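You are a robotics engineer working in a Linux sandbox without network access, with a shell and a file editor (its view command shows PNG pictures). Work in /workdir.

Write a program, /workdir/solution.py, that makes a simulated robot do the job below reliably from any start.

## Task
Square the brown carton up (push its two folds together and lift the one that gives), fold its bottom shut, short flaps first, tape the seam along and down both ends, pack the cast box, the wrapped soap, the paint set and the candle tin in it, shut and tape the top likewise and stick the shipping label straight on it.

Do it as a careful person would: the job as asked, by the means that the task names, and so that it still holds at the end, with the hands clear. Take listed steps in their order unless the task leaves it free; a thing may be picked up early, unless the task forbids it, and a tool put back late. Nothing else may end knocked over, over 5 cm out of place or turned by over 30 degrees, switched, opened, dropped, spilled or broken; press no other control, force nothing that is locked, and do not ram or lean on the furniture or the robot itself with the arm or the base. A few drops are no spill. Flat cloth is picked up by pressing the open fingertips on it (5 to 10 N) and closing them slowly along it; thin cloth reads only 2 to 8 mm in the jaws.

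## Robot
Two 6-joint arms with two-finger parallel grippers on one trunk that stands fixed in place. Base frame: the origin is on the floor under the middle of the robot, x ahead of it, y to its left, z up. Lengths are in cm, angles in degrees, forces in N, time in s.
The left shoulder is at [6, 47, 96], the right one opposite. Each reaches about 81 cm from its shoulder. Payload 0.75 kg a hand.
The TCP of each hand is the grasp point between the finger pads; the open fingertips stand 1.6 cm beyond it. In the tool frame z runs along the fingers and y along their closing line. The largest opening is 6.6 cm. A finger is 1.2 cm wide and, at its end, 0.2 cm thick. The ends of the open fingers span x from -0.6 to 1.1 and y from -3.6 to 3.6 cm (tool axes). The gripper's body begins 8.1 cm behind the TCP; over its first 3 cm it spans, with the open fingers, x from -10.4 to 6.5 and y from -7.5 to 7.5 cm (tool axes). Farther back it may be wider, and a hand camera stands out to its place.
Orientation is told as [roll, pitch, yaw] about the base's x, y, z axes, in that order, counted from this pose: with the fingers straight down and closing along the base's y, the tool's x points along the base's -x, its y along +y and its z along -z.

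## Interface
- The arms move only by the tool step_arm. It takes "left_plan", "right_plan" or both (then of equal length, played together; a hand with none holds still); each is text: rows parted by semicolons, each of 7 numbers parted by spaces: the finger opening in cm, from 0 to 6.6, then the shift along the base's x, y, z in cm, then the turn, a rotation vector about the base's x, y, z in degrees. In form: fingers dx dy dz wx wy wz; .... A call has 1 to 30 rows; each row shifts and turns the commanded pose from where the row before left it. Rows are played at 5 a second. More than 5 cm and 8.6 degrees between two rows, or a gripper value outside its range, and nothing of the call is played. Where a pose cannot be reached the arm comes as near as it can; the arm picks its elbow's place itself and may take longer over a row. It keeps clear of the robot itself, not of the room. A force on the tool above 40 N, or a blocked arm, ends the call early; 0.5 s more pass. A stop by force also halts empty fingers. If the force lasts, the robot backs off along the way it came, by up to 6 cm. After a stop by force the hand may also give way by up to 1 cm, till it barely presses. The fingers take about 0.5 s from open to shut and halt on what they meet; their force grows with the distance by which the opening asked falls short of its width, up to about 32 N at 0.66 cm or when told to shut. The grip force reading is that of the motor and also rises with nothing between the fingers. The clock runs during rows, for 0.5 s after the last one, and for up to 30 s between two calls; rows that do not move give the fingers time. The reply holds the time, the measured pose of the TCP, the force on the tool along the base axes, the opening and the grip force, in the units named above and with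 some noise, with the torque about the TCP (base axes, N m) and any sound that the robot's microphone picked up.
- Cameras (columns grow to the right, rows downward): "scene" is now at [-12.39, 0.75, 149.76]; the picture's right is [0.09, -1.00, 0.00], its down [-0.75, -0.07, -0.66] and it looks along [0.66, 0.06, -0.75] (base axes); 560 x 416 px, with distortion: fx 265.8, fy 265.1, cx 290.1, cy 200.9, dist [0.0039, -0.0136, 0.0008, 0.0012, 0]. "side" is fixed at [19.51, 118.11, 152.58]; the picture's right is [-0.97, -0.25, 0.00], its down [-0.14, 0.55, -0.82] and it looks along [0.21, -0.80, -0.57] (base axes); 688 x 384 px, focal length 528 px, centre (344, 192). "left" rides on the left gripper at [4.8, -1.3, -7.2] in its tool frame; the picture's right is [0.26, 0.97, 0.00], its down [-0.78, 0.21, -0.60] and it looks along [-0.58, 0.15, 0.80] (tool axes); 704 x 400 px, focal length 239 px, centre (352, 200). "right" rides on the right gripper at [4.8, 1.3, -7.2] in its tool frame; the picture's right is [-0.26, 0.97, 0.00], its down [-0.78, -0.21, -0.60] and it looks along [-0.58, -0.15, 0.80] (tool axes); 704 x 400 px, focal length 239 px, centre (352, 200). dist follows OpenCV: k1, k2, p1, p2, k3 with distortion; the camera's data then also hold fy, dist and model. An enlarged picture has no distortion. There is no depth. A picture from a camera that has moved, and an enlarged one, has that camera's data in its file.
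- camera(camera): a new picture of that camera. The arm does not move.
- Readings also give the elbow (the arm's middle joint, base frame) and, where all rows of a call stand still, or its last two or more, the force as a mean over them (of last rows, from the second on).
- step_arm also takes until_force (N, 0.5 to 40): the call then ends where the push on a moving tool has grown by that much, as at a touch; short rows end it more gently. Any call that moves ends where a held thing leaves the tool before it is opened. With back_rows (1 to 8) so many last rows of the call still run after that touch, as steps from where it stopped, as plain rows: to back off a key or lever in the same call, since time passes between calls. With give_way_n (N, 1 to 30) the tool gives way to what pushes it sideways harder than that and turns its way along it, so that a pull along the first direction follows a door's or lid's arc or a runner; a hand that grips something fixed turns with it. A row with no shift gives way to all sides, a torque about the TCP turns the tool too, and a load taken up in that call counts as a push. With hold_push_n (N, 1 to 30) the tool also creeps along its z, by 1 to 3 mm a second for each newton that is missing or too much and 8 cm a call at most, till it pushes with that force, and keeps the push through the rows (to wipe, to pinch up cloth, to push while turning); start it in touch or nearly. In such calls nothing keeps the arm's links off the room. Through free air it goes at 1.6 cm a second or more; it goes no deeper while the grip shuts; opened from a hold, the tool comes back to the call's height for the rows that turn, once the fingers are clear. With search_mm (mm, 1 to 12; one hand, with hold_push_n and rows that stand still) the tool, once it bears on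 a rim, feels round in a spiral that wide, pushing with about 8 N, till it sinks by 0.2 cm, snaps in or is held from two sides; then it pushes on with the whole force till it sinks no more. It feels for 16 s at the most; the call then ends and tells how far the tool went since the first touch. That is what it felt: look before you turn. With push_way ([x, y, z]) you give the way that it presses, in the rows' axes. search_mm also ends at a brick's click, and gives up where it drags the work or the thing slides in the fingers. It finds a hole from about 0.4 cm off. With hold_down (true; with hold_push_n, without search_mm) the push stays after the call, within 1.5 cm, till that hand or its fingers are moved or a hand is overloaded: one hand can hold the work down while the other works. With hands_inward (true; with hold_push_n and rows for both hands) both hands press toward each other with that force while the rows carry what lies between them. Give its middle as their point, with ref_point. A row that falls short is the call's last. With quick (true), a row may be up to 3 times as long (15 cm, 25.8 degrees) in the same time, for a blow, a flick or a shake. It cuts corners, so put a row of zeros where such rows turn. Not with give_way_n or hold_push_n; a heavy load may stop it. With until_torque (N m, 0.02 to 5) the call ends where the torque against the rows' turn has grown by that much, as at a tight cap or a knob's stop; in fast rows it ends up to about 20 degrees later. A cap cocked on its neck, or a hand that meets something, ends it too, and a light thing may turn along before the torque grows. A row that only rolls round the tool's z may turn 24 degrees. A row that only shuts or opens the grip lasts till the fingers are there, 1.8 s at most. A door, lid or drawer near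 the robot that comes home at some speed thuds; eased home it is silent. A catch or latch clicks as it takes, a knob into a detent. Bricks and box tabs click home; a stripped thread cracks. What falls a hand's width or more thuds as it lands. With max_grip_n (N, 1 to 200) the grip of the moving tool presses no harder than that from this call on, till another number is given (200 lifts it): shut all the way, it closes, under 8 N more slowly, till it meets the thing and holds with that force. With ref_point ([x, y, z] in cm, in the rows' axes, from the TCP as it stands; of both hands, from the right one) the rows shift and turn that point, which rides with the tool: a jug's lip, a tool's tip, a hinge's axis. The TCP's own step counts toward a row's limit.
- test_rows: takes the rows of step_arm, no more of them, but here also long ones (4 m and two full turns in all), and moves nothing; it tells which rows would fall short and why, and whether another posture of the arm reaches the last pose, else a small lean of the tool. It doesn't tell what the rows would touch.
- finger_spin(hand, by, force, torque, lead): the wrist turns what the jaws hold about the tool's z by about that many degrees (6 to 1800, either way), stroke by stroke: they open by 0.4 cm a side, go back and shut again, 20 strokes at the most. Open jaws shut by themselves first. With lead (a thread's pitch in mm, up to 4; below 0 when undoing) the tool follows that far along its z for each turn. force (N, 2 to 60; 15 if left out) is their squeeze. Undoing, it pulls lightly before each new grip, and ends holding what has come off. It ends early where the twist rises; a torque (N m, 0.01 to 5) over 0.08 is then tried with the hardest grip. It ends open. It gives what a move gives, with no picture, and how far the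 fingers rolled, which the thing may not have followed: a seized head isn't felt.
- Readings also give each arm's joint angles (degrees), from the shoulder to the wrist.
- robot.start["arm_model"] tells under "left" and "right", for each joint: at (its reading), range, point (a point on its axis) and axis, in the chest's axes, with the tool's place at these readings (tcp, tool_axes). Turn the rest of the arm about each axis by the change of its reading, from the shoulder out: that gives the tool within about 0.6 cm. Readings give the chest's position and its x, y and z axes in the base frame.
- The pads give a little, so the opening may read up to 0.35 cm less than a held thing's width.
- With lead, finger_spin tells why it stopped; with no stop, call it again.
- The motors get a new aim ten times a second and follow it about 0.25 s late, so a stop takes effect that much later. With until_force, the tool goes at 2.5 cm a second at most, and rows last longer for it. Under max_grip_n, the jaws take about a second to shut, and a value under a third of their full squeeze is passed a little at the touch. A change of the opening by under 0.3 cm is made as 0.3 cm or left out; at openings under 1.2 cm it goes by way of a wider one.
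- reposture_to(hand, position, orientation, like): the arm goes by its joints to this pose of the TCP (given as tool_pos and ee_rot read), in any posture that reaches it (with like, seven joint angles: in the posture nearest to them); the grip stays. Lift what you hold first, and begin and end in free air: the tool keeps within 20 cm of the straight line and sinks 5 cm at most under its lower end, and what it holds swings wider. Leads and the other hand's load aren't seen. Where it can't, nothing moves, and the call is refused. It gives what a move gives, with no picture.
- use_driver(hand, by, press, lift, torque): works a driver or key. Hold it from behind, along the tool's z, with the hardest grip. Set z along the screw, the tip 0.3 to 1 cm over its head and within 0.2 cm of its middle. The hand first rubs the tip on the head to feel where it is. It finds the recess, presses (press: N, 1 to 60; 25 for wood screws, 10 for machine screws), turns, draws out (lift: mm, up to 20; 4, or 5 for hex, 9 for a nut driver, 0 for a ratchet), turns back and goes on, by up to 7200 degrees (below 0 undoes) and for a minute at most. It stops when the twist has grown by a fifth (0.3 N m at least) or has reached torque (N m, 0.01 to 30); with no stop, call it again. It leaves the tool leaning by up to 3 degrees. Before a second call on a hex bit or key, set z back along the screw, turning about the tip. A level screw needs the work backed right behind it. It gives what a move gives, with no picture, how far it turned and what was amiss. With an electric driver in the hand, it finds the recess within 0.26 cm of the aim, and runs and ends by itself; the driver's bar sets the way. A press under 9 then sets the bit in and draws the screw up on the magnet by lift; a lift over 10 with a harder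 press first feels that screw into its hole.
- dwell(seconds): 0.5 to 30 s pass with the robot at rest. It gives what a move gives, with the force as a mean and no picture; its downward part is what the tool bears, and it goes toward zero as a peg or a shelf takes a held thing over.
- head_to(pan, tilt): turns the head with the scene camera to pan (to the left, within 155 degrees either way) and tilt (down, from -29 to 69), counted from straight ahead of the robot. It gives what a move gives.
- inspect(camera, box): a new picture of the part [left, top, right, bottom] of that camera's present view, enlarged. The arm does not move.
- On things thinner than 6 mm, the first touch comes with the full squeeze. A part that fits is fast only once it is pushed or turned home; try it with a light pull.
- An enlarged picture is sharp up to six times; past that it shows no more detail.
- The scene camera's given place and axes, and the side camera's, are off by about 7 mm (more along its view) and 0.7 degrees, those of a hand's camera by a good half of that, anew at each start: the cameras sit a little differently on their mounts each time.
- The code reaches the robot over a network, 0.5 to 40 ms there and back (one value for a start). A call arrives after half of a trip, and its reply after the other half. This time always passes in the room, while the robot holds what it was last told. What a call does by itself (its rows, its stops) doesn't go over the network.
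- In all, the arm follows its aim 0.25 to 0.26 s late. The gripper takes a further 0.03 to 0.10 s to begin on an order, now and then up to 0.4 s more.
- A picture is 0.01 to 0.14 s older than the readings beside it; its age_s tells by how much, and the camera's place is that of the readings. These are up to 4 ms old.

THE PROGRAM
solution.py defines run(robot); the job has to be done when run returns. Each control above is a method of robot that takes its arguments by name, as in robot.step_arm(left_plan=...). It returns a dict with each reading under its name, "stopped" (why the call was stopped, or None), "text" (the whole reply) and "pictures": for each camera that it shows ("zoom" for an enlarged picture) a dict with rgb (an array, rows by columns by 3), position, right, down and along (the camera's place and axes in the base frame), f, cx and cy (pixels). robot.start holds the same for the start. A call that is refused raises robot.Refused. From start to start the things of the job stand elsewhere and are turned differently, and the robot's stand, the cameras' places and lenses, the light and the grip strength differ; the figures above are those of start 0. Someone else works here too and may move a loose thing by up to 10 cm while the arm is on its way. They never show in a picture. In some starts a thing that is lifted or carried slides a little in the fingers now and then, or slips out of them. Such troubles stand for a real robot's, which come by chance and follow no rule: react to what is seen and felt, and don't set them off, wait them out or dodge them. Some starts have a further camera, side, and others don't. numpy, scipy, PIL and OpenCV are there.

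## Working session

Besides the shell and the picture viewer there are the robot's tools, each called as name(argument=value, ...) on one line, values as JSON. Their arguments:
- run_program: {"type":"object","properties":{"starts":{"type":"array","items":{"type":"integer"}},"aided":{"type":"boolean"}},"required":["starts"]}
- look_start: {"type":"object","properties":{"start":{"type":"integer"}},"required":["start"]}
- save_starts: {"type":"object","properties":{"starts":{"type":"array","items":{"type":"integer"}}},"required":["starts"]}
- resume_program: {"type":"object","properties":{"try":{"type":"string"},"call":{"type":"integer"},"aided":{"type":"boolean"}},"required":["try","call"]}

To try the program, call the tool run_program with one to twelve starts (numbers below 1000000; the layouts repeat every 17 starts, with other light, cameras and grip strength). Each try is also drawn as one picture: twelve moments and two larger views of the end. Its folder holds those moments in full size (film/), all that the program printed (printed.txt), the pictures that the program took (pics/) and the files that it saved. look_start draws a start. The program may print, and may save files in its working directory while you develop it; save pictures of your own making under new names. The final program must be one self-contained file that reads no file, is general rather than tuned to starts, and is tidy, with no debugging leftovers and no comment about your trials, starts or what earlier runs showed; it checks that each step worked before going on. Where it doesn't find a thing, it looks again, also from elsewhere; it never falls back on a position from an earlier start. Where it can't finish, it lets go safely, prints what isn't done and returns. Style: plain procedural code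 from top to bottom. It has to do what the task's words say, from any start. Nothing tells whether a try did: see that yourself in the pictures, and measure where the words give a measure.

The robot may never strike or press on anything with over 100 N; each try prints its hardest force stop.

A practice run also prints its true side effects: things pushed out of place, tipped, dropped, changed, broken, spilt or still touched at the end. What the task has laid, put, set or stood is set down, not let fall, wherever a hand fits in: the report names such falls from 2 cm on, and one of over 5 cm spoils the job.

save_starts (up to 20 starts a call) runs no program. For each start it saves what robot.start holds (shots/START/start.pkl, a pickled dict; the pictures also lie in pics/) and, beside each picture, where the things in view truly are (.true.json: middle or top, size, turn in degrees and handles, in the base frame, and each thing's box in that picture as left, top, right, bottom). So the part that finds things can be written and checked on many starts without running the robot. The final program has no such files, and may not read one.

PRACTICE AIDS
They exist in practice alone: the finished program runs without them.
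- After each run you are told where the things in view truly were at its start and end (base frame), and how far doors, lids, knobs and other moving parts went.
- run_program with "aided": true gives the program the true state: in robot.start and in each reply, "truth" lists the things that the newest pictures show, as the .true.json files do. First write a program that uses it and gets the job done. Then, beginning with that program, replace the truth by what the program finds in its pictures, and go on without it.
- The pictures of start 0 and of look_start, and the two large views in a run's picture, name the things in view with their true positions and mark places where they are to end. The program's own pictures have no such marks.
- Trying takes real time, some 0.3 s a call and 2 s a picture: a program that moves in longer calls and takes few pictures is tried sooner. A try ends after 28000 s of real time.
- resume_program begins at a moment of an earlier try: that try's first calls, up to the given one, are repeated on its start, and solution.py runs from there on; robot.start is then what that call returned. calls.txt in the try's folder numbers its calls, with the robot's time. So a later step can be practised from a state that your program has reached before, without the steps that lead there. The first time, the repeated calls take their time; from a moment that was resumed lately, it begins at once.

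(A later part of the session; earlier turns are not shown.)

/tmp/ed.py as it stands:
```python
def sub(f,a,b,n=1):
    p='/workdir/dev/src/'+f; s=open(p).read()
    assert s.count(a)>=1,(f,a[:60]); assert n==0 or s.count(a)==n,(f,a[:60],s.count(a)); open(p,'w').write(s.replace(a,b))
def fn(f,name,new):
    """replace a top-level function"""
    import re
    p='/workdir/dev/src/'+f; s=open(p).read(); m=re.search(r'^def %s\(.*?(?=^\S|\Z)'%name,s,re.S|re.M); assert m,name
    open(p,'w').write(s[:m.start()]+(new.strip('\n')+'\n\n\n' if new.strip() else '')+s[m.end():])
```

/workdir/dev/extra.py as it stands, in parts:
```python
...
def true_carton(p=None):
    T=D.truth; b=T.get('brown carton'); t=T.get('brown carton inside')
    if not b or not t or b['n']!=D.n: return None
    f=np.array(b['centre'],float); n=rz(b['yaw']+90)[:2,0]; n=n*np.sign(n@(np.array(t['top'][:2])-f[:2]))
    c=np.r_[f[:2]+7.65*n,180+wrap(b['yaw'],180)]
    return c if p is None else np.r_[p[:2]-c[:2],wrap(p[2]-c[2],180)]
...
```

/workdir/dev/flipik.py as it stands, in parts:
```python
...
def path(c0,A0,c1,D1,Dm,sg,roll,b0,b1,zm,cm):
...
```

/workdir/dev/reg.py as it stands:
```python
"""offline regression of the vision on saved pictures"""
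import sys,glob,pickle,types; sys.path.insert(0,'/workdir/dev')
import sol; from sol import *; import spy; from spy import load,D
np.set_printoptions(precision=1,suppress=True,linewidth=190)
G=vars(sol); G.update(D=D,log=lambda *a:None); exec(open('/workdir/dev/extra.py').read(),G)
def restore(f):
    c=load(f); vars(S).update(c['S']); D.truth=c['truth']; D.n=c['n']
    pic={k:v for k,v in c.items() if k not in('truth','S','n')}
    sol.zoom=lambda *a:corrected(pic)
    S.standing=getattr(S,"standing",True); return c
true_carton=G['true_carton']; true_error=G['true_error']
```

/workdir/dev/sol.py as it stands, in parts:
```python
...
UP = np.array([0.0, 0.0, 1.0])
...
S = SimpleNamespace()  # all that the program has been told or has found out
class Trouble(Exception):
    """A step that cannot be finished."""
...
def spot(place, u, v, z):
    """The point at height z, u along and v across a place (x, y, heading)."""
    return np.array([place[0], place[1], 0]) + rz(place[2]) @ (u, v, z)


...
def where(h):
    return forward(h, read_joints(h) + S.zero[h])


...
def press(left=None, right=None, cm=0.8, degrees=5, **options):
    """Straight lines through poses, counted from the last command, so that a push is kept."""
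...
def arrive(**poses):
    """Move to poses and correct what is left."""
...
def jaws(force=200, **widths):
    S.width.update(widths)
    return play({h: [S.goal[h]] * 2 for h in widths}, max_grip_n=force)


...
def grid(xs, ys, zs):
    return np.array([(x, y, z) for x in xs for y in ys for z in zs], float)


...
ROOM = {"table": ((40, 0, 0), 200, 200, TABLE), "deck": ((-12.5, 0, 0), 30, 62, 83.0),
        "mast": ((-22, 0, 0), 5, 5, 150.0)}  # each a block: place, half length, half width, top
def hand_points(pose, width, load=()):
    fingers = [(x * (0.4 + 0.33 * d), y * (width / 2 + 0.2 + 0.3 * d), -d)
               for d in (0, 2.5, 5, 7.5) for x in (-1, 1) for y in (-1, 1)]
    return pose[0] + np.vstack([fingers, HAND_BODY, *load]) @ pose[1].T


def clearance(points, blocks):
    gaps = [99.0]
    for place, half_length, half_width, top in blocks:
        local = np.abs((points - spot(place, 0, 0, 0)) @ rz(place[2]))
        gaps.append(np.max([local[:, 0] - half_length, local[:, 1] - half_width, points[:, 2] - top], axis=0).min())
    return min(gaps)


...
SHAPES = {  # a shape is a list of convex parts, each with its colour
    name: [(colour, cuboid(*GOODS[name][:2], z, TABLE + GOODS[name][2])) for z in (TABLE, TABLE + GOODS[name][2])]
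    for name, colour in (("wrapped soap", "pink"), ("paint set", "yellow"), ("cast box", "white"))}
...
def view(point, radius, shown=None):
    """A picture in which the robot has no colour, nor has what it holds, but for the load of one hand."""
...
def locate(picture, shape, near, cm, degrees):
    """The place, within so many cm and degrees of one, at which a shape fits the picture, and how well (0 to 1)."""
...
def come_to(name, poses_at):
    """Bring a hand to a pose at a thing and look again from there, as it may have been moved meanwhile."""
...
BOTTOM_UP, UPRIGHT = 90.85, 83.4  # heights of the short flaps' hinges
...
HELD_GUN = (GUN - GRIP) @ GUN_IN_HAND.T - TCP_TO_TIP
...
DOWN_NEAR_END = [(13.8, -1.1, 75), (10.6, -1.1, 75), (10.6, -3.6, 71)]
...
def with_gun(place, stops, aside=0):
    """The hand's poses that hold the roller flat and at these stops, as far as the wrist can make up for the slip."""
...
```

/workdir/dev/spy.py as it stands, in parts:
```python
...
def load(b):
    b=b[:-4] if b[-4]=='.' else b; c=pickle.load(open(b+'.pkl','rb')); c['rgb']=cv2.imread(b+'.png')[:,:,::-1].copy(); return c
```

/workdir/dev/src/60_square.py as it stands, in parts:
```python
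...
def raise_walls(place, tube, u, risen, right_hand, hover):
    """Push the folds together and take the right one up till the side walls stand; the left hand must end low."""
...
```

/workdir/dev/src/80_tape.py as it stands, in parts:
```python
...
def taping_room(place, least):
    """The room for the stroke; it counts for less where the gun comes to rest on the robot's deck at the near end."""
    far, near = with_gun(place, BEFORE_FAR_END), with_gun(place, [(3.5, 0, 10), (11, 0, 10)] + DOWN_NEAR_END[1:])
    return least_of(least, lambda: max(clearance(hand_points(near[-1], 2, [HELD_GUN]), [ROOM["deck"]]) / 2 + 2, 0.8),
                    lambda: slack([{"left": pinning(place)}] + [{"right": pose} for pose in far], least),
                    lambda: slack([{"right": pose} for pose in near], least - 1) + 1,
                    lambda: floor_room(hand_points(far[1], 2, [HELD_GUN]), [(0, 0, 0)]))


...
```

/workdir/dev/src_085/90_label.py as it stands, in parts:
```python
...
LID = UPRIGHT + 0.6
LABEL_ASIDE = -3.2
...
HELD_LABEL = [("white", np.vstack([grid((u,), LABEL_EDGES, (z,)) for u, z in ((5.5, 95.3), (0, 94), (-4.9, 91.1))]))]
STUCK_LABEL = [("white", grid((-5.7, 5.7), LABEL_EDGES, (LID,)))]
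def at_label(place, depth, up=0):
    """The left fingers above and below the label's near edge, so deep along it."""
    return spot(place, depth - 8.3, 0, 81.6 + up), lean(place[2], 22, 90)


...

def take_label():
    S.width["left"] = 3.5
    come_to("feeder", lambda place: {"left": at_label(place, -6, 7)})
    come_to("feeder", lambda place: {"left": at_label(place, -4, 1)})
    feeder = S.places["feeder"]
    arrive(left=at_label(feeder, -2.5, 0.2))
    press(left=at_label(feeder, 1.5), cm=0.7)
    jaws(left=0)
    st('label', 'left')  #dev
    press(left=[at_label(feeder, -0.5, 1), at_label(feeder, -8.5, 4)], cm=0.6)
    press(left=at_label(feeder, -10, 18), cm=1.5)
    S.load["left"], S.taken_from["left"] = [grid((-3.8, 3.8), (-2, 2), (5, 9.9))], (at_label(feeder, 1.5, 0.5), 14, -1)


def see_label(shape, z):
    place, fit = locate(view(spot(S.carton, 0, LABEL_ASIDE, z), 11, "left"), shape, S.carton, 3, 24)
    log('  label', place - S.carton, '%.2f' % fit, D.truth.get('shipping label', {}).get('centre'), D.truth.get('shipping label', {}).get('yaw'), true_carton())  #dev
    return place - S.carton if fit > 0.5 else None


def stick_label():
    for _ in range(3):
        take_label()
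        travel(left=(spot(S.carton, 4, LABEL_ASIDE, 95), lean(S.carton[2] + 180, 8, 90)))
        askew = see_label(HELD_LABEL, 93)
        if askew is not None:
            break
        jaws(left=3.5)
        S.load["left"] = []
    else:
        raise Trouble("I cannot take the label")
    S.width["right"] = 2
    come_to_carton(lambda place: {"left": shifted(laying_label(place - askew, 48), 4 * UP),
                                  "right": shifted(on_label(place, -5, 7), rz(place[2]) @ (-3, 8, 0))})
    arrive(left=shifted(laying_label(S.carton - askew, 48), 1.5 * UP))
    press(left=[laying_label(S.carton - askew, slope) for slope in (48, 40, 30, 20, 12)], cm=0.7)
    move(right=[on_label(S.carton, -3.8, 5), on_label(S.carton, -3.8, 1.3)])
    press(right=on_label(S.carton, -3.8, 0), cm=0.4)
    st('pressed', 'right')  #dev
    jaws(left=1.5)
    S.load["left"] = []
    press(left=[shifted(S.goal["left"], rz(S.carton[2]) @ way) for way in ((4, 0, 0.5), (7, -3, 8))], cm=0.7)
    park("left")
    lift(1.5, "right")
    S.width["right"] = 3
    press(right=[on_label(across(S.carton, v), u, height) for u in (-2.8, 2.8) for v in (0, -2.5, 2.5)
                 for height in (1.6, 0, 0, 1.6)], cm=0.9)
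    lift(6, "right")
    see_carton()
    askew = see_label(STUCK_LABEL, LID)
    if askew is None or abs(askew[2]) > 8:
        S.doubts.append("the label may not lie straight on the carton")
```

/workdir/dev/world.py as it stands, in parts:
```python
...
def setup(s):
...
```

```bash
cd /workdir; ./lgs 085_start223 2 3 | cut -c1-200; cat dev/src/60_square.py
```

```text
 30 == 2 squaring the carton up t=35 wall=129
 31 tube 2 err [0.44 0.15 1.14] 0.93 | (36.4,4.0,74.2) -102 0
 31 chose (array([ 37.5 , 0. , -10.86]), array([ 36.93, -2.95, -10.86]), -2) room 1.2
 34 on r e(0.1,0.1,1.0) F(-2,-2,18) | (36.5,4.1,74.2) -102 0
 35 dragged r e(0.0,1.2,1.0) F(3,10,8) | (37.3,0.6,74.5) -103 2
 39 tube 2 err [0.46 0.2 1.39] 0.92 | (37.3,0.0,74.2) -103 0
 39 chose (array([ 37.76, 0.2 , -11.61]), array([ 37.16, -2.74, -11.61]), -2) room 1.2
 42 down l e(0.1,0.0,0.5) F(-9,10,12) w0.0 r e(0.1,0.2,0.3) F(-10,-9,16) | (37.3,0.0,74.2) -103 0
 44 in l e(0.4,0.4,-0.2) F(-5,10,4) w0.0 r e(-0.0,-0.3,-0.2) F(-4,-9,3) | (37.4,0.5,74.3) -102 0
 45 ! raise_walls<square_up row 16 (right hand): F passed its limit at 42 N (the reading 
 45 risen l e(0.0,0.0,0.0) F(0,1,1) w0.0 r e(0.0,0.0,0.0) F(1,1,0) | (39.1,2.5,76.9) -102 14
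 48 tube 2 err [0.4 0.3 0.36] 0.94 | (39.1,2.4,74.2) -102 0
 48 chose (array([ 37.5 , 0. , -11.64]), array([ 36.89, -2.94, -11.64]), -2) room 1.2
 51 on r e(0.1,-0.0,1.0) F(-2,-3,18) | (39.2,2.6,74.2) -102 0
 52 dragged r e(0.5,0.6,1.0) F(7,9,7) | (37.4,0.2,74.6) -102 2
 56 tube 2 err [0.46 0.2 0.51] 0.96 | (37.1,-0.2,74.2) -102 0
 56 chose (array([ 37.56, -0. , -11.49]), array([ 36.96, -2.94, -11.49]), -2) room 1.2
 59 down l e(-0.2,-0.0,0.5) F(-9,10,13) w0.0 r e(0.1,0.2,0.4) F(-9,-9,15) | (37.1,-0.2,74.2) -102 0
 61 in l e(0.1,0.4,-0.1) F(-4,9,4) w0.0 r e(-0.1,-0.4,-0.2) F(-6,-8,3) | (37.2,0.2,74.2) -102 0
 62 ! raise_walls<square_up row 17 (right hand): F passed its limit at 44 N (the reading 
 62 risen l e(0.0,0.0,0.0) F(0,0,-1) w0.0 r e(0.0,0.0,0.0) F(1,-1,2) | (38.5,2.5,77.0) -102 15
 65 tube 2 err [0.5 0.32 0.61] 0.97 | (38.3,2.3,74.2) -102 0
 65 chose (array([ 38.8 , 2.62, -11.39]), array([ 37.62, -3.26, -11.39]), 1) room -0.1
 68 ! raise_walls<square_up row 1 (left hand): F passed its limit at 41 N (the readings 
 68 risen l e(0.0,0.0,0.0) F(-6,2,5) w0.0 r e(0.0,0.0,0.0) F(-1,-0,-1) | (38.3,2.3,74.2) -102 0
 71 tube 2 err [0.46 0.24 0.51] 0.98 | (38.3,2.3,74.2) -102 0
 71 chose (array([ 38.76, 2.54, -11.49]), array([ 37.56, -3.34, -11.49]), 1) room -0.1
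 74 down l e(0.0,-0.4,0.5) F(-10,9,10) w0.0 r e(0.1,0.0,0.3) F(-7,-6,11) | (38.3,2.3,74.2) -102 0
 76 in l e(0.4,0.2,-0.1) F(-5,8,4) w0.0 r e(0.1,-0.5,-0.2) F(-6,-9,2) | (38.4,2.6,74.2) -103 0
 77 ! raise_walls<square_up row 16 (right hand): F passed its limit at 52 N (the reading 
 77 risen l e(0.0,0.0,0.0) F(-2,2,1) w0.0 r e(0.0,0.0,0.0) F(2,-2,2) | (39.7,4.9,76.9) -102 14
 80 tube 2 err [0.52 0.26 0.88] 0.94 | (39.5,4.7,74.2) -103 0
 80 chose (array([ 40.02, 4.96, -12.12]), array([ 38.13, -3.84, -12.12]), -2) room -0.1
 83 down l e(0.1,-0.1,0.5) F(-8,8,14) w0.0 r e(0.0,0.1,0.4) F(-8,-9,13) | (39.5,4.7,74.2) -103 0
 85 in l e(0.2,0.4,-0.2) F(-5,8,2) w0.0 r e(0.2,-0.4,-0.2) F(-6,-9,3) | (39.9,5.2,74.2) -103 0
 87 risen? 1.00 lw=56 rw=56 | (40.5,5.7,74.3) -103 0
 88 risen l e(1.3,0.8,0.5) F(-2,8,14) w0.0 r e(0.9,0.5,1.5) F(-2,-5,14) lw=98 rw=98 | (38.8,-3.2,74.9) -104 4
 92 tube 38 err [-0.11 0.22 1.48] 0.96 | (38.3,-3.5,74.2) -103 0
 92 chose (array([ 38.19, -3.28, -11.52]), array([ 37.59, -6.22, -11.52]), -2) room 1.2
 95 down l e(0.0,-0.2,0.5) F(-8,8,11) w0.0 r e(-0.0,-0.1,0.0) F(1,1,3) lw=35 | (38.3,-3.5,74.2) -103 0
 97 in l e(0.1,0.1,-0.2) F(-4,6,3) w0.0 r e(-0.0,-0.1,-0.0) F(-4,-4,2) lw=37 | (38.2,-3.6,74.2) -102 0
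 99 risen l e(0.7,0.5,-0.2) F(2,6,6) w0.0 r e(0.7,0.3,1.0) F(-4,-5,12) lw=95 | (38.0,-6.2,74.2) -100 0
100 left r e(0.7,0.4,1.0) F(-2,-4,11) lw=95 | (38.0,-6.2,74.2) -100 0
101 136 r e(0.4,-0.0,1.2) F(-7,-11,16) lw=135 | (38.0,-6.8,74.2) -100 0
101 chose [ 37.99 -4.26 -11.52] room 1.2
107 tube 90 err [0.37 0.8 0.64] 0.94 | (38.0,-5.8,74.2) -100 0
107 == 3 standing it on end t=216 wall=564
107 chose (array([31.5, 0. , 0. ]), 112) room 1.5
110 gripped l e(0.2,-0.1,-0.2) F(0,5,1) w0.3 r e(0.0,-0.2,-0.2) F(-1,-0,4) w0.3 | (38.0,-5.5,74.2) -100 0
111 aloft l e(0.4,-0.1,-1.1) F(8,-8,3) w0.3 r e(0.3,0.2,-0.5) F(-7,-9,-5) w0.3 lbf=4 | (24.7,-1.0,87.7) -91 77
112 stood l e(0.2,-0.1,-0.3) F(-10,11,-3) w0.3 r e(0.1,0.2,-0.2) F(-10,-9,-1) w0.3 | (25.7,0.1,86.4) -90 90
118 carton [33.36 -0.06 90.38] [0.01 0.04 0.38] 0.97 0 0 0 | (25.7,-0.1,86.4) -90 90
119 == 4 shutting and taping the bottom t=246 wall=647
# ---------------------------------------------------------------- squaring the carton up
HALF_LENGTH, HALF_WIDTH, FLAP = 11.1, 7.65, 7.4
FLAT = sheet(24.4, 37.2, (TABLE + 0.5,), v=-7.5)
TUBE = sheet(24.4, 22.6, (TABLE + 0.5, TABLE + 8))
OVERHANG = np.array([(u, side * (11.3 + d), TABLE + d) for u in np.linspace(-12, 12, 7) for d in (2, 4, 7) for side in (1, -1)])


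def across(place, v):
    return np.r_[spot(place, 0, v, 0)[:2], place[2]]


def tube_shape(angle):
    """The lying carton, its side walls risen by an angle."""
    c, s = cos_sin(angle)
    return [("brown", np.vstack([cuboid(24.4, 22.3, TABLE, TABLE), cuboid(24.4, 22.3, *[TABLE + 0.3 + 15.1 * s] * 2, v=-15 * c)]))]


def see_tube(near, cm, degrees):
    """Find the lying carton; tells the angle at which its side walls stand."""
    picture = view(spot(near, 0, -5, TABLE + 5), 19 + cm)
    fits = []
    for angle in (2, *range(10, 50, 4), *range(50, 99, 8)):
        place, fit = locate(picture, tube_shape(angle), near, cm, degrees)
        sharpness = edge_fit(picture, *edge_points(picture, tube_shape(angle), place, False), place[None])[0]
        fits.append((fit + sharpness, fit, angle, place))
    _, fit, angle, place = max(fits, key=lambda found: found[0])
    log('  tube', angle, true_error('flat carton', place), '%.2f' % fit, flaps())  #dev
    if fit < 0.75:
        raise Trouble("I do not find the carton")
    c, s = cos_sin(angle)
    S.carton, S.blocks["carton"] = place, (across(place, -7.5 * c), 12.3, 11.3 + 7.5 * c, TABLE + 1 + 15.1 * s)
    return angle


def at_left_fold(place, u, dip=68, gap=0):
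    return spot(place, u, 11.4 + gap, TABLE + 0.6 * cos_sin(dip)[0]), lean(min(place[2] - 90, -92), dip)


def under_right_fold(place, angle, gap=0):
    c, s = cos_sin(angle)
    radius = np.interp(angle, (0, 20), (14.4, 13.9))
    return (spot(place, 0, -11.3 - radius * c - 1.6 * gap, TABLE + 0.3 + radius * s),
            lean(place[2] + 90, np.interp(angle, (30, 75), (60, 47))))


def astride_right_fold(place, angle, gap=0):
    """One finger behind the upper edge of the side wall; the other comes down on the upper wall."""
    c, s = cos_sin(angle)
    radius, dip = np.interp(angle, (55, 80), (15.4, 14.5)), np.interp(angle, (35, 60), (55, 74))
    R = lean(place[2] + 90, dip, 90)
    v = -11.3 - radius * c + 1.85 / np.tan(np.radians(max(dip, angle))) - 2.6 * gap
    return spot(place, 0, v, TABLE - 1.45 + radius * s) + R[:, 1] * OPEN / 2, R


def side_flaps(place, dip, tipped, out=0):
    """The hands on the tube's two near side flaps, with the tube tipped up about its far edge."""
    c, s = cos_sin(tipped)
    return {h: backed((spot(place, 12.2 - 22.6 * c + 11.3 * s, HALF_LENGTH * SIDE[h], TABLE + 22.6 * s + 11.3 * c),
                       lean(place[2], dip)), out) for h in HANDS}


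def to_side_flaps(place):
    return [raised(side_flaps(place, 32, 0, out), up) for out, up in ((4.5, 2.5), (3.5, 0.3), (0, 0))]


def dragging(place, h):
    return {h: (spot(place, 0, -7.5 + 3 * SIDE[h], TABLE + 0.6), lean(place[2] + 45 * SIDE[h], 90))}


def plan_squaring(risen, right_hand, may_drag):
    """Where to drag the flat carton, where to steer it while its walls rise, and where along its fold the left hand goes."""
    def room_of(option, least):
        flat, tube, u = option
        return least_of(least, lambda: flat[0] - S.table_x[0] - 7, lambda: floor_room(TUBE, [tube]) + 0.5,
                        lambda: 2 * floor_room(FLAT, np.linspace(S.carton, flat, 5)[2:]) + 1 if flat is not S.carton else 9,
                        lambda: floor_room(OVERHANG, [tube]) + 1,
                        lambda: slack([{"left": at_left_fold(flat, u, gap=1), "right": right_hand(flat, risen, 1)},
                                       {"left": at_left_fold(tube, u, 41), "right": astride_right_fold(tube, 136)},
                                       {"left": at_left_fold(tube, u, 54), "right": astride_right_fold(tube, 28, 1)}], least, left=0),
                        lambda: slack(to_side_flaps(across(tube, 6)), least),
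                        lambda: max(slack([dragging(p, h) for p in (S.carton, flat)]) for h in HANDS) + 1)

    flats = [(0, S.carton)] + [(cost + 0.6, place) for cost, place in places_near(S.carton, (S.carton[2],))
                               if may_drag and np.hypot(*(place - S.carton)[:2]) > 2]
    steers = [(0.015 * abs(slide) + 0.008 * abs(by) + 0.03 * abs(u - 1), slide, by, u) for slide in (0, 3, 6, 9, 12)
              for by in {0, round(5 - S.carton[2])} for u in (1, -2, 3)]
    return choose([(cost + more, (flat, across(flat, -slide) + (0, 0, by), u)) for cost, flat in flats
                   for more, slide, by, u in steers], room_of, 1.2)[0]


def drag_flat_carton(place):
    h = max(HANDS, key=lambda h: slack([dragging(p, h) for p in (S.carton, place)]))
    start, end = dragging(S.carton, h)[h], dragging(place, h)[h]
    way = (end[0] - start[0]) / np.linalg.norm(end[0] - start[0])
    S.width[h] = OPEN
    if travel(**{h: shifted(start, 5 * UP)}) and move(**{h: shifted(start, 1.5 * UP)}) and press(**{h: start}, cm=0.5):
        st('on', h)  #dev
        press(**{h: shifted(end, 0.5 * way)}, cm=1, hold_push_n=10)
    st('dragged', h)  #dev
    lift(4, h)


def walls_have_risen(place):
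    """With the right fold lifted, tells whether the upper wall has come up with it on the left."""
    picture = view(spot(place, 6, -4, TABLE + 10), 12)
    fit = colour_fit(picture, [("brown", grid((9, 10.5), (-7, -5, -3, -1), (TABLE + 12.3,)))], place[None])[0]
    log('  risen? %.2f' % fit, flaps())  #dev
    return fit > 0.6


def raise_walls(place, tube, u, risen, right_hand, hover):
    """Push the folds together and take the right one up till the side walls stand; the left hand must end low."""
    dip = 41 if risen and slack([{"left": at_left_fold(place, u, 41, 1)}], left=0) > 0.5 else 68
    start = {"left": at_left_fold(place, u, dip, 0.8), "right": right_hand(place, risen, 1)}
    S.width.update(left=0, right=OPEN)
    if not (travel(**raised(start, 6)) and move(**raised(start, 1.2))
            and press(shifted(start["left"], -0.45 * UP), shifted(start["right"], -0.45 * UP * (not risen)), cm=0.35)):
        return False
    st('down', pos=True)  #dev
    table = {h: where(h)[0][2] - start[h][0][2] for h in HANDS}
    up = {"left": table["left"] - 0.15, "right": 0 if risen else table["right"] + hover}
    met, leftward, squeeze, top = across(place, 0.8), rz(place[2])[:, 1], 0, max(risen, 56)

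    def hands(at, left_dip, angle):
        fading = np.interp(angle, (36, 56), (1, 0))
        return {"left": shifted(at_left_fold(at, u, left_dip), (up["left"] + 0.3 * (1 - fading)) * UP),
                "right": shifted(right_hand(at, angle), fading * up["right"] * UP + squeeze * max(0, 1 - angle / 56) * leftward)}

    press(hands(met, dip, risen)["left"], [shifted(right_hand(place, risen, gap), up["right"] * UP) for gap in (1, 0.4)], cm=0.5)
    up["right"] -= 0 if risen else behind("right")[2]
    for _ in range(3):
        press(**hands(met, dip, risen), cm=0.5)
        st('in', pos=True)  #dev
        lack = 0.8 - (behind("left") - behind("right")) @ leftward
        if risen or lack < 0.2:
            break
        squeeze += min(1.3 * lack, 0.8)
    arc = [hands(met, dip, angle) for angle in np.linspace(risen, top, 10)]
    for first, last in ((0, 10),) if risen else ((0, 7), (7, 10)):
        if not press(**per_hand(arc[first:last]), cm=1.1, degrees=4):
            return False
        st('arc')  #dev
        if not risen and (np.linalg.norm(behind("right")) > 2.4 if first == 0 else not walls_have_risen(met)):
            press(**per_hand(arc[last - 1:0:-1] + [raised(start, 1.2)]), cm=1.1, degrees=4)
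            return False
    rest = [hands(at, dip, top) for at in np.linspace(met, tube, 4)] + [hands(tube, 41, a) for a in (62, 70, 78, 86, 94)]
    return press(**per_hand(rest), cm=1.1, degrees=4) and np.linalg.norm(behind("right")) < 2.4


def fold_walls_over(tube):
    """Fold the side walls as far as they go, as they spring back by half a right angle; tells where the tube is left."""
    def room_of(place, least):
        return least_of(least, lambda: floor_room(OVERHANG, [place]) + 1, lambda: floor_room(TUBE, [place]) + 0.5,
                        lambda: slack([{"right": astride_right_fold(place, 136)}] + to_side_flaps(place), least) - 0.5)

    press(left=[shifted(backed(S.goal["left"], cm), up * UP) for cm, up in ((3, 0.5), (9, 3), (18, 16))], cm=2.2)
    st('left', 'right')  #dev
    if press(right=[astride_right_fold(tube, angle) for angle in range(96, 137, 5)], cm=1):
        st('136', 'right')  #dev
        tube = choose([(0.03 * abs(tube[1] + v + 4), across(tube, v)) for v in range(0, 13, 2)], room_of, 1.2)[0]
        press(right=shifted(astride_right_fold(tube, 136), 0.3 * UP), cm=0.8)
        ask("dwell", seconds=9)
        press(right=[shifted(astride_right_fold(tube, angle), up * UP) for angle, up in
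                     ((130, 0.8), (120, 1), (110, 1), (100, 1.2), (92, 1.4), (88, 3))], cm=1.3)
    return tube


def square_up():
    near, cm, degrees, drags = (np.mean(S.table_x) - 4, -3, 10), 18, 40, 0
    for hover in (0.27, 0.27, 0.27, 0.6, 0.45, 0.8, 0.1) * 2:
        angle = see_tube(near, cm, degrees)
        if angle > 70:
            return
        risen, right_hand = (angle, astride_right_fold) if angle > 16 else (0, under_right_fold)
        near, tube, u = plan_squaring(risen, right_hand, angle < 8 and drags < 2)
        if near is not S.carton:
            drag_flat_carton(near)
            drags += 1
        else:
            standing = raise_walls(near, tube, u, risen, right_hand, hover)
            st('risen', *HANDS)  #dev
            if standing and risen:
                tube = fold_walls_over(tube)
            elif where("right")[0][2] > TABLE + 10:
                press(right=[shifted(right_hand(tube, a, (90 - a) / 60), 0.5 * UP) for a in range(84, 23, -10)], cm=1.5)
            near, S.blocks["carton"] = tube, (across(tube, -4), 12.3, 17, TABLE + 15.6)
        back_off({h: rz(near[2]) @ (0, 2 * SIDE[h], 4) for h in HANDS if where(h)[0][2] < 92})
        park()
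        cm, degrees = 13, 30
    raise Trouble("the carton does not square up")


def standing_up(place, dip, count, lag=34):
    """The tube turns with the hands in the air, comes down on an edge and is tipped the rest of the way."""
    end, tipped = np.r_[spot(place, -19.85, 0, 0)[:2], place[2]], dip - lag
    aloft = [raised(side_flaps(S.carton + (end - S.carton) * t**3, 32 + (dip - 32) * t, tipped * t), min(2.2, 12 * t))
             for t in np.linspace(0, 1, count + 1)[1:]]
    return aloft + [raised(side_flaps(end, dip, angle), 0.4 + 0.2 * max(0, angle - 90)) for angle in np.linspace(tipped, 93, count // 5 + 1)]


def plan_standing():
    def room_of(option, least):
        place, dip = option
        c, s = cos_sin(dip - 43)
        wall = np.array([(-HALF_WIDTH - d * c, v, TABLE + d * s) for d in range(8, 17) for v in (-11.2, 11.2)])
        return least_of(least, lambda: place[0] - S.table_x[0] - 8.5, lambda: clearance(placed(wall, place), [ROOM["deck"]]) + 0.5,
                        lambda: slack(standing_up(place, dip, 5)[::-1], least),
                        lambda: floor_room(STANDING, [place + (0, 0, 90)]) - 0.5, lambda: slack([pinching(place + (0, 0, 90))]))

    return choose([(cost + 0.03 * (112 - dip), (place, dip)) for cost, place in places_near(S.carton, (0, 10, 20, 30))
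                   for dip in (112, 104, 96)], room_of, 1.5)[0]


def tip_up():
    """Take the tube by two flaps and stand it up, the bottom end on top."""
    for _ in range(3):
        place, dip = plan_standing()
        S.width.update(left=4.5, right=4.5)
        way = to_side_flaps(S.carton)
        if travel(**way[0]) and move(**per_hand(way[1:]), cm=1.5):
            jaws(force=14, left=0, right=0)
            st('gripped')  #dev
            if min(opening(h) for h in HANDS) > 0.12:
                break
        jaws(left=4.5, right=4.5)
        move(**way[0])
        park()
        see_tube(S.carton, 13, 30)
    else:
        raise Trouble("I cannot take hold of the carton")
    press(**per_hand(standing_up(place, dip, 20)[:19]), cm=1.6, degrees=4.8)
    st('aloft')  #dev
    for lag in (34, 44, 54):
        press(**per_hand(standing_up(place, dip, 20, lag)[19:]), cm=0.6)
        st('stood')  #dev
        if max(behind(h)[2] for h in HANDS) < 1.1:
            break
        lift(3, *HANDS)
    jaws(left=3.5, right=3.5)
    move(**{h: (S.goal[h][0] + 6 * UP, lean(place[2], dip - 15)) for h in HANDS})
    note_carton(place + (0, 0, 90))
    park()


def stand_on_end():
    for _ in range(3):
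        tip_up()
        picture, lying = view(spot(S.carton, 0, 0, TABLE + 10), 26), S.carton - (0, 0, 90)
        fit = locate(picture, carton_shape(S.flaps), S.carton, 8, 15)[1]
        if fit > 0.88 or fit > locate(picture, tube_shape(90), lying, 14, 15)[1]:
            see_carton()
            return
        S.standing = False
        square_up()
    raise Trouble("the carton does not stand up")
```

```bash
cd /workdir; cat > /tmp/t4.py <<'EOF'
import sys; sys.path.insert(0,'/workdir/dev')
from reg import *
for r,n in ((223,552),(223,550),(226,479),(221,414),(236,467),(237,727),(237,754),(226,506)):
    c=restore(glob.glob('runs/085_start%d/my/%03d*.png'%(r,n))[0]); F=S.places['feeder']
    p,fit=locate(view(0*UP,10),SHAPES['feeder'][:1],F,2,24); a=D.truth['shipping label']
    print(r,F,p,'%.2f'%fit,spot(p,-2.6,0,0)[:2]-a['centre'][:2],p[2]-a['yaw']-90)
EOF
python3 /tmp/t4.py
```

```text
223 [54.2 21.8 -2.7] [ 54.7  22.2 -13.7] 0.96 [0.2 0.5] 1.3151097192982348
223 [54.2 21.8 -3. ] [ 54.7  22.2 -14.3] 0.93 [0.2 0.5] 0.7368661052631467
226 [50.5 23.3  0.2] [50.5 23.3  0.2] 0.96 [0.4 0.3] 0.17790634042552256
221 [ 64.8  43.  -11.6] [ 64.8  42.9 -12.3] 0.90 [-0.5 -0.1] -0.30234955468459646
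236 [50.3 12.9  0.3] [50.4 12.9 -0.1] 0.96 [ 0.3 -0.1] -0.10966964837626847
237 [ 53.   25.3 -17.2] [ 53.   25.3 -17.5] 0.96 [-0.7  0.2] -0.49874119708846365
237 [ 52.9  25.3 -17.1] [ 54.6  23.7 -23.7] 0.09 [17.1 24.2] -12.686795372527072
226 [50.5 23.2  0. ] [47.3 25.8 26.2] 0.09 [10.2 24.8] 39.21089879656586
```

```bash
cd /workdir/dev; cat > e1tmp.py <<'EOF'
from ed import *
f='90_label.py'
fn(f,'take_label','''def label_on_feeder():
    """The place that the feeder would have if the label lay straight on it, or None where the label is gone."""
    place, fit = locate(view(spot(S.places["feeder"], -2.6, 0, 81.5), 10), SHAPES["feeder"][:1], S.places["feeder"], 3, 24)
    log('  on feeder', place, '%.2f' % fit)  #dev
    return place if fit > 0.6 else None


def take_label():
    S.width["left"] = 3.5
    come_to("feeder", lambda place: {"left": at_label(place, -6, 7)})
    come_to("feeder", lambda place: {"left": at_label(place, -4, 1)})
    label = label_on_feeder()
    if label is None:
        raise Trouble("the label is not on its feeder")
    arrive(left=at_label(label, -2.5, 0.2))
    press(left=at_label(label, 1.5), cm=0.7)
    jaws(left=0)
    st('label', 'left')  #dev
    press(left=[at_label(label, -0.5, 1), at_label(label, -8.5, 4)], cm=0.6)
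    press(left=at_label(label, -10, 18), cm=1.5)
    S.load["left"], S.taken_from["left"] = [grid((-3.8, 3.8), (-2, 2), (5, 9.9))], (at_label(label, 1.5, 0.5), 14, -1)
''')
fn(f,'see_label','''def see_label(shape, z):
    """How far the label is off its place and heading on the carton, and whether it was seen."""
    place, fit = locate(view(spot(S.carton, 0, LABEL_ASIDE, z), 11, "left"), shape, S.carton, 3, 24)
    log('  label', place - S.carton, '%.2f' % fit, D.truth.get('shipping label', {}).get('centre'), D.truth.get('shipping label', {}).get('yaw'), true_carton())  #dev
    return (place - S.carton) * (fit > 0.5), fit > 0.5
''')
sub(f,'''        askew = see_label(HELD_LABEL, 93)
        if askew is not None:
            break
''','''        askew, held = see_label(HELD_LABEL, 93)
        if held or label_on_feeder() is None:
            break
''')
sub(f,'''    S.width["right"] = 2
''','''    S.taken.add("feeder")  # without its label it is no longer looked for
    del S.places["feeder"]
    S.width["right"] = 2
''')
sub(f,'''    askew = see_label(STUCK_LABEL, LID)
    if askew is None or abs''','''    askew, seen = see_label(STUCK_LABEL, LID)
    if not seen or abs''')
sub('60_square.py','''            standing = raise_walls(near, tube, u, risen, right_hand, hover)
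''','''            standing, drags = raise_walls(near, tube, u, risen, right_hand, hover), 0
''')
EOF
python3 e1tmp.py; rm e1tmp.py; cd ..; ./build; python3 dev/lint.py; sed -i 's/    OUT.append(.%s(%.1f t%.0f.%(name\[:3\],room,np.degrees(np.arcsin(hold\[1\]\[2,1\])))); forget(name)/&; return True/' /tmp/p2.py; cat > /tmp/t5.py <<'EOF'
import sys; sys.path.insert(0,'/workdir/dev')
from world import *
setup(1); S.flaps=dict(hinge=UPRIGHT,short=0,left=0,right=0)
for hd in (150,160,170):
  print(hd,[ (x,round(clearance(hand_points(with_gun(np.array([x,-5,hd]),DOWN_NEAR_END)[-1],2,[HELD_GUN]),[ROOM['deck']]),1)) for x in range(32,45,2)])
EOF
python3 /tmp/t5.py; (python3 /tmp/p2.py 0 2 3 5 7 9 11 13 15 > /tmp/a.txt &  python3 /tmp/p2.py 1 4 6 8 10 12 14 16 > /tmp/b.txt; wait); cat /tmp/a.txt /tmp/b.txt | sed 's/.*fin/fin/' | paste - - - -
```

```text
undefined set() unused set()
150 [(32, np.float64(0.7)), (34, np.float64(0.7)), (36, np.float64(0.9)), (38, np.float64(0.9)), (40, np.float64(0.9)), (42, np.float64(0.9)), (44, np.float64(0.9))]
160 [(32, np.float64(0.7)), (34, np.float64(0.7)), (36, np.float64(0.7)), (38, np.float64(0.9)), (40, np.float64(0.9)), (42, np.float64(0.9)), (44, np.float64(0.9))]
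170 [(32, np.float64(0.7)), (34, np.float64(0.7)), (36, np.float64(0.7)), (38, np.float64(0.9)), (40, np.float64(0.9)), (42, np.float64(0.9)), (44, np.float64(0.9))]
fin [ 41.  -6. 155.] 1.4 t26	fin [ 34.5  -4.5 170. ] 1.9 t7	fin [ 34.5  -6.  160. ] 1.9 t33	fin [ 34.5  -4.5 170. ] 1.9 t7
fin [ 36.  -9. 175.] 1.9 t14	fin [ 34.5  -4.5 170. ] 1.9 t7	fin [ 34.5  -4.5 170. ] 1.9 t8	fin [ 34.5  -4.5 170. ] 1.9 t7
fin [ 34.5  -9.  175. ] 1.9 t29	fin [ 34.5 -10.5 175. ] 1.9 t19	fin [ 34.5  -4.5 170. ] 1.9 t7	fin [ 34.5  -4.5 170. ] 1.9 t14
fin [ 34.5  -4.5 170. ] 1.9 t15	fin [ 33.  -16.5 160. ] 0.9 t30	fin [ 36.  -6. 165.] 1.9 t13	fin [ 34.5  -4.5 170. ] 1.9 t8
fin [ 34.5  -4.5 170. ] 1.9 t8			
```

```bash
cd /workdir; cat > /tmp/t5.py <<'EOF'
import sys; sys.path.insert(0,'/workdir/dev')
from world import *
np.set_printoptions(precision=1,suppress=True,linewidth=190)
setup(1); S.flaps=dict(hinge=UPRIGHT,short=0,left=0,right=0)
for st in ([(10.6,-3.6,71)],[(10.6,-1.1,75)],[(10.6,-3.6,60)],[(10.6,-4.6,60)]):
  P=hand_points(with_gun(np.array([34.5,-5,170]),st)[-1],2,[HELD_GUN]); i=np.where((P[:,2]<86)&(P[:,0]<24))[0]
  print(st,len(P)-len(HELD_GUN),[(int(k),P[k].round(1).tolist()) for k in i])
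EOF
python3 /tmp/t5.py; for s in 223 226 236 237 221; do ./lgs 085_start$s 7 7 | grep -E "near|10.6,-3.6|tape \[" | cut -c1-170; echo; done
```

```text
[(10.6, -3.6, 71)] 68 [(24, [-1.7, -1.1, 84.8]), (25, [-3.6, -2.5, 85.3]), (34, [0.4, -4.4, 83.9]), (35, [-1.5, -5.8, 84.4]), (79, [11.9, -3.7, 85.6]), (80, [14.9, 1.1, 84.1]), (81, [15.6, -4.2, 83.7]), (82, [19.0, 0.5, 84.3]), (83, [19.5, -4.8, 85.1]), (84, [22.6, 0.3, 79.7]), (85, [21.8, -5.2, 79.6]), (87, [23.5, -5.6, 84.8])]
[(10.6, -1.1, 75)] 68 [(24, [-1.9, -1.1, 85.5]), (25, [-3.9, -2.5, 85.9]), (34, [0.2, -4.4, 84.8]), (35, [-1.7, -5.8, 85.2]), (80, [14.7, 1.2, 85.9]), (81, [15.3, -4.2, 85.7]), (84, [22.6, 0.3, 82.0]), (85, [21.8, -5.3, 82.0])]
[(10.6, -3.6, 60)] 68 [(80, [15.8, 1.0, 85.9]), (81, [16.3, -4.3, 85.2]), (82, [19.9, 0.4, 85.3]), (83, [20.4, -5.0, 85.8]), (84, [22.5, 0.3, 80.1]), (85, [21.7, -5.2, 80.0])]
[(10.6, -4.6, 60)] 68 [(80, [15.8, 1.0, 84.9]), (81, [16.3, -4.3, 84.2]), (82, [19.9, 0.4, 84.3]), (83, [20.4, -5.0, 84.8]), (84, [22.5, 0.3, 79.1]), (85, [21.7, -5.2, 79.0])]
433 near true (14.1,-0.4,-1.0) -est (-0.1,0.5,0.4) dR (-4,-12,-4) T-0.39 C (0.3,-0.2,-0.1) 
434 (10.6,-3.6,71) true (12.9,-0.2,-2.3) -est (0.1,1.6,0.0) dR (-0,-15,-4) T-0.26 C (0.3,-0.2,-0.1) r
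447 tape [0.76 0.75 0.73 0.72 0.7 0.68 0.65 0.61 0.57 0.52 0.48] [ 0.13 0.02 -0.05 -0.12 -0.12]
481 near true (13.9,-0.6,-1.2) -est (-0.3,0.2,0.2) dR (-4,-13,-4) T-0.38 C (0.3,-0.2,-0.2) 
482 (10.6,-3.6,71) true (12.8,-0.8,-2.7) -est (-0.0,1.0,-0.3) dR (-2,-16,-4) T-0.15 C (0.9,-0.4,0.8) r
495 tape [0.77 0.77 0.75 0.72 0.71 0.69 0.65 0.62 0.59 0.54 0.49] [ 0.1 0.06 0. -0.07 -0.06]
531 near true (13.8,-0.4,-1.7) -est (0.1,0.3,-0.8) dR (-4,-22,-4) T-0.16 C (0.2,-0.2,-0.2) 
532 (10.6,-3.6,71) true (12.7,-0.1,-3.0) -est (0.3,1.6,-1.0) dR (-1,-27,-4) T-0.18 C (0.4,-0.2,-0.2) r
545 tape [0.77 0.77 0.75 0.73 0.71 0.69 0.65 0.63 0.59 0.54 0.5 ] [ 0.1 0.07 -0. -0.06 -0.06]

351 near true (13.9,-0.9,-0.5) -est (0.1,0.2,0.9) dR (-5,-11,-3) T-0.41 C (-0.0,-0.3,0.4) 
352 (10.6,-3.6,71) true (12.8,-0.6,-2.1) -est (0.4,1.5,0.4) dR (1,-16,-3) T-0.43 C (-0.0,-0.3,0.4) rr
365 tape [0.7 0.68 0.66 0.65 0.62 0.6 0.58 0.54 0.5 0.46 0.42] [ 0.14 0.03 -0.06 -0.14 -0.12]
409 near true (13.9,-0.6,-1.3) -est (0.3,0.3,-0.4) dR (-6,-13,-1) T-0.17 C (-0.0,-0.2,0.2) 
410 (10.6,-3.6,71) true (13.0,-0.4,-2.5) -est (1.1,1.8,-1.3) dR (-4,-18,-4) T0.16 C (-0.0,-0.2,0.2) r
423 tape [0.7 0.68 0.66 0.65 0.62 0.61 0.58 0.54 0.5 0.45 0.42] [ 0.14 0.04 -0.06 -0.13 -0.12]
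458 near true (13.7,-0.5,-0.5) -est (0.1,0.6,1.1) dR (-4,-13,-3) T-0.53 C (-0.0,-0.2,0.2) 
459 (10.6,-3.6,71) true (12.8,-0.7,-2.2) -est (0.2,0.9,0.9) dR (-3,-13,-3) T-0.52 C (0.9,-0.4,1.2) rr
472 tape [0.7 0.69 0.67 0.66 0.63 0.62 0.59 0.56 0.52 0.48 0.44] [ 0.14 0.1 0.03 -0.04 -0.02]

446 near true (13.8,0.6,-0.7) -est (0.1,1.6,0.5) dR (-8,-8,1) T-0.30 C (-0.1,0.0,-0.2) 
447 (10.6,-3.6,71) true (12.6,1.0,-2.0) -est (0.8,3.2,-0.5) dR (-5,-13,-2) T0.30 C (0.3,-0.1,0.8) rr
460 tape [0.65 0.62 0.61 0.6 0.56 0.56 0.54 0.52 0.48 0.42 0.4 ] [ 0.25 0.17 0.1 -0.03 -0.07]

574 ! tape_seam<shut_and_tape ["left hand out of reach, approached as far as the arm can: row 8 (row 8: the arm can't take that pose from this posture; short by 0.5 cm an
586 near true (13.9,-0.4,-1.4) -est (-0.7,0.3,-0.4) dR (-4,-9,-4) T0.21 C (1.0,-0.3,-0.3) 
587 (10.6,-3.6,71) true (12.7,-0.3,-2.9) -est (-0.3,1.3,-0.6) dR (1,-13,-4) T0.12 C (1.0,-0.3,-0.3) r
600 tape [ 0.75 0.73 0.72 0.7 0.4 -0.01 -0.01 0.57 0.58 0.53 0.49] [ 0.15 0.1 0.05 -0.04 -0.02]
646 near true (13.9,-1.4,-1.8) -est (-0.5,-1.0,-0.7) dR (6,-21,0) T0.07 C (1.1,-0.3,-0.2) 
647 (10.6,-3.6,71) true (12.6,-2.1,-3.3) -est (-0.1,-0.4,-1.0) dR (7,-23,-1) T-0.12 C (0.9,-0.3,0.8) 
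652 near true (14.1,-1.8,-1.6) -est (-0.8,0.2,-0.3) dR (5,-22,2) T0.31 C (0.9,-0.3,0.8) 
653 (10.6,-3.6,71) true (12.6,-1.4,-2.9) -est (-0.6,1.2,-0.4) dR (5,-25,2) T0.21 C (0.9,-0.3,0.8) 
657 near true (14.2,0.3,-1.4) -est (-0.6,0.4,-0.0) dR (7,-20,-1) T-0.39 C (0.9,-0.3,0.8) 
658 (10.6,-3.6,71) true (12.5,0.4,-2.6) -est (-0.3,1.1,-0.2) dR (8,-22,-2) T-0.19 C (1.0,-0.3,0.8) r
671 tape [ 0.75 0.74 0.72 0.7 0.4 -0. -0.01 0.55 0.58 0.53 0.5 ] [ 0.16 0.1 0.05 -0.04 -0.02]
706 near true (13.9,-0.7,-1.6) -est (-0.7,0.3,-0.3) dR (-3,-8,-5) T-0.39 C (0.9,-0.3,0.6) 
707 (10.6,-3.6,71) true (12.6,0.2,-3.2) -est (-0.2,1.9,-0.8) dR (7,-15,-4) T-0.25 C (0.9,-0.3,0.6) r
720 tape [0.76 0.74 0.72 0.71 0.68 0.67 0.64 0.61 0.57 0.54 0.49] [ 0.14 0.11 0.05 -0.03 -0.01]

392 near true (14.0,-0.3,-1.1) -est (-0.3,0.3,0.4) dR (-4,-10,-2) T-0.41 C (0.8,-0.0,0.0) 
393 (10.6,-3.6,71) true (12.9,1.0,-4.2) -est (0.2,1.4,-0.4) dR (-2,-14,-4) T-0.79 C (0.9,-0.0,0.0) rr
406 tape [0.6 0.6 0.58 0.58 0.56 0.56 0.54 0.52 0.5 0.46 0.44] [1.05 1.01 1. 0.97 0.95]
```

```bash
cd /workdir/dev; cat > e1tmp.py <<'EOF'
from ed import *
f='80_tape.py'
sub(f,'(10.6, -3.6, 71)]','(10.6, -3.6, 68)]')
sub(f,'max(clearance(hand_points(near[-1], 2, [HELD_GUN]), [ROOM["deck"]]) / 2 + 2, 0.8)','max(clearance(near[-1][0] + HELD_GUN @ near[-1][1].T, [ROOM["deck"]]) - 0.5, 0.9)')
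EOF
python3 e1tmp.py; rm e1tmp.py; cd ..; ./build;  (python3 /tmp/p2.py 0 2 3 5 7 9 11 13 15 > /tmp/a.txt &  python3 /tmp/p2.py 1 4 6 8 10 12 14 16 > /tmp/b.txt; wait); cat /tmp/a.txt /tmp/b.txt | sed 's/close.*fin//' | paste - - - -
```

```text
0  [ 41.  -6. 155.] 1.4 t28	2  [ 39.   -7.5 160. ] 2.0 t6	3  [ 39.  -9. 160.] 2.0 t36	5  [ 39.   -7.5 160. ] 2.0 t6
7  [ 39.  -10.5 165. ] 2.0 t12	9  [ 39.   -7.5 160. ] 2.0 t6	11  [ 39.   -7.5 160. ] 2.0 t5	13  [ 39.   -7.5 160. ] 2.0 t5
15  [ 39.  -10.5 165. ] 2.0 t31	1  [ 39. -12. 165.] 2.0 t21	4  [ 39.   -7.5 160. ] 2.0 t6	6  [ 39.   -7.5 160. ] 2.0 t13
8  [ 39.   -7.5 160. ] 2.0 t15	10  [ 33.  -16.5 160. ] 0.9 t36	12  [ 39.   -7.5 160. ] 2.0 t9	14  [ 39.   -7.5 160. ] 2.0 t5
16  [ 39.   -7.5 160. ] 2.0 t6			
```

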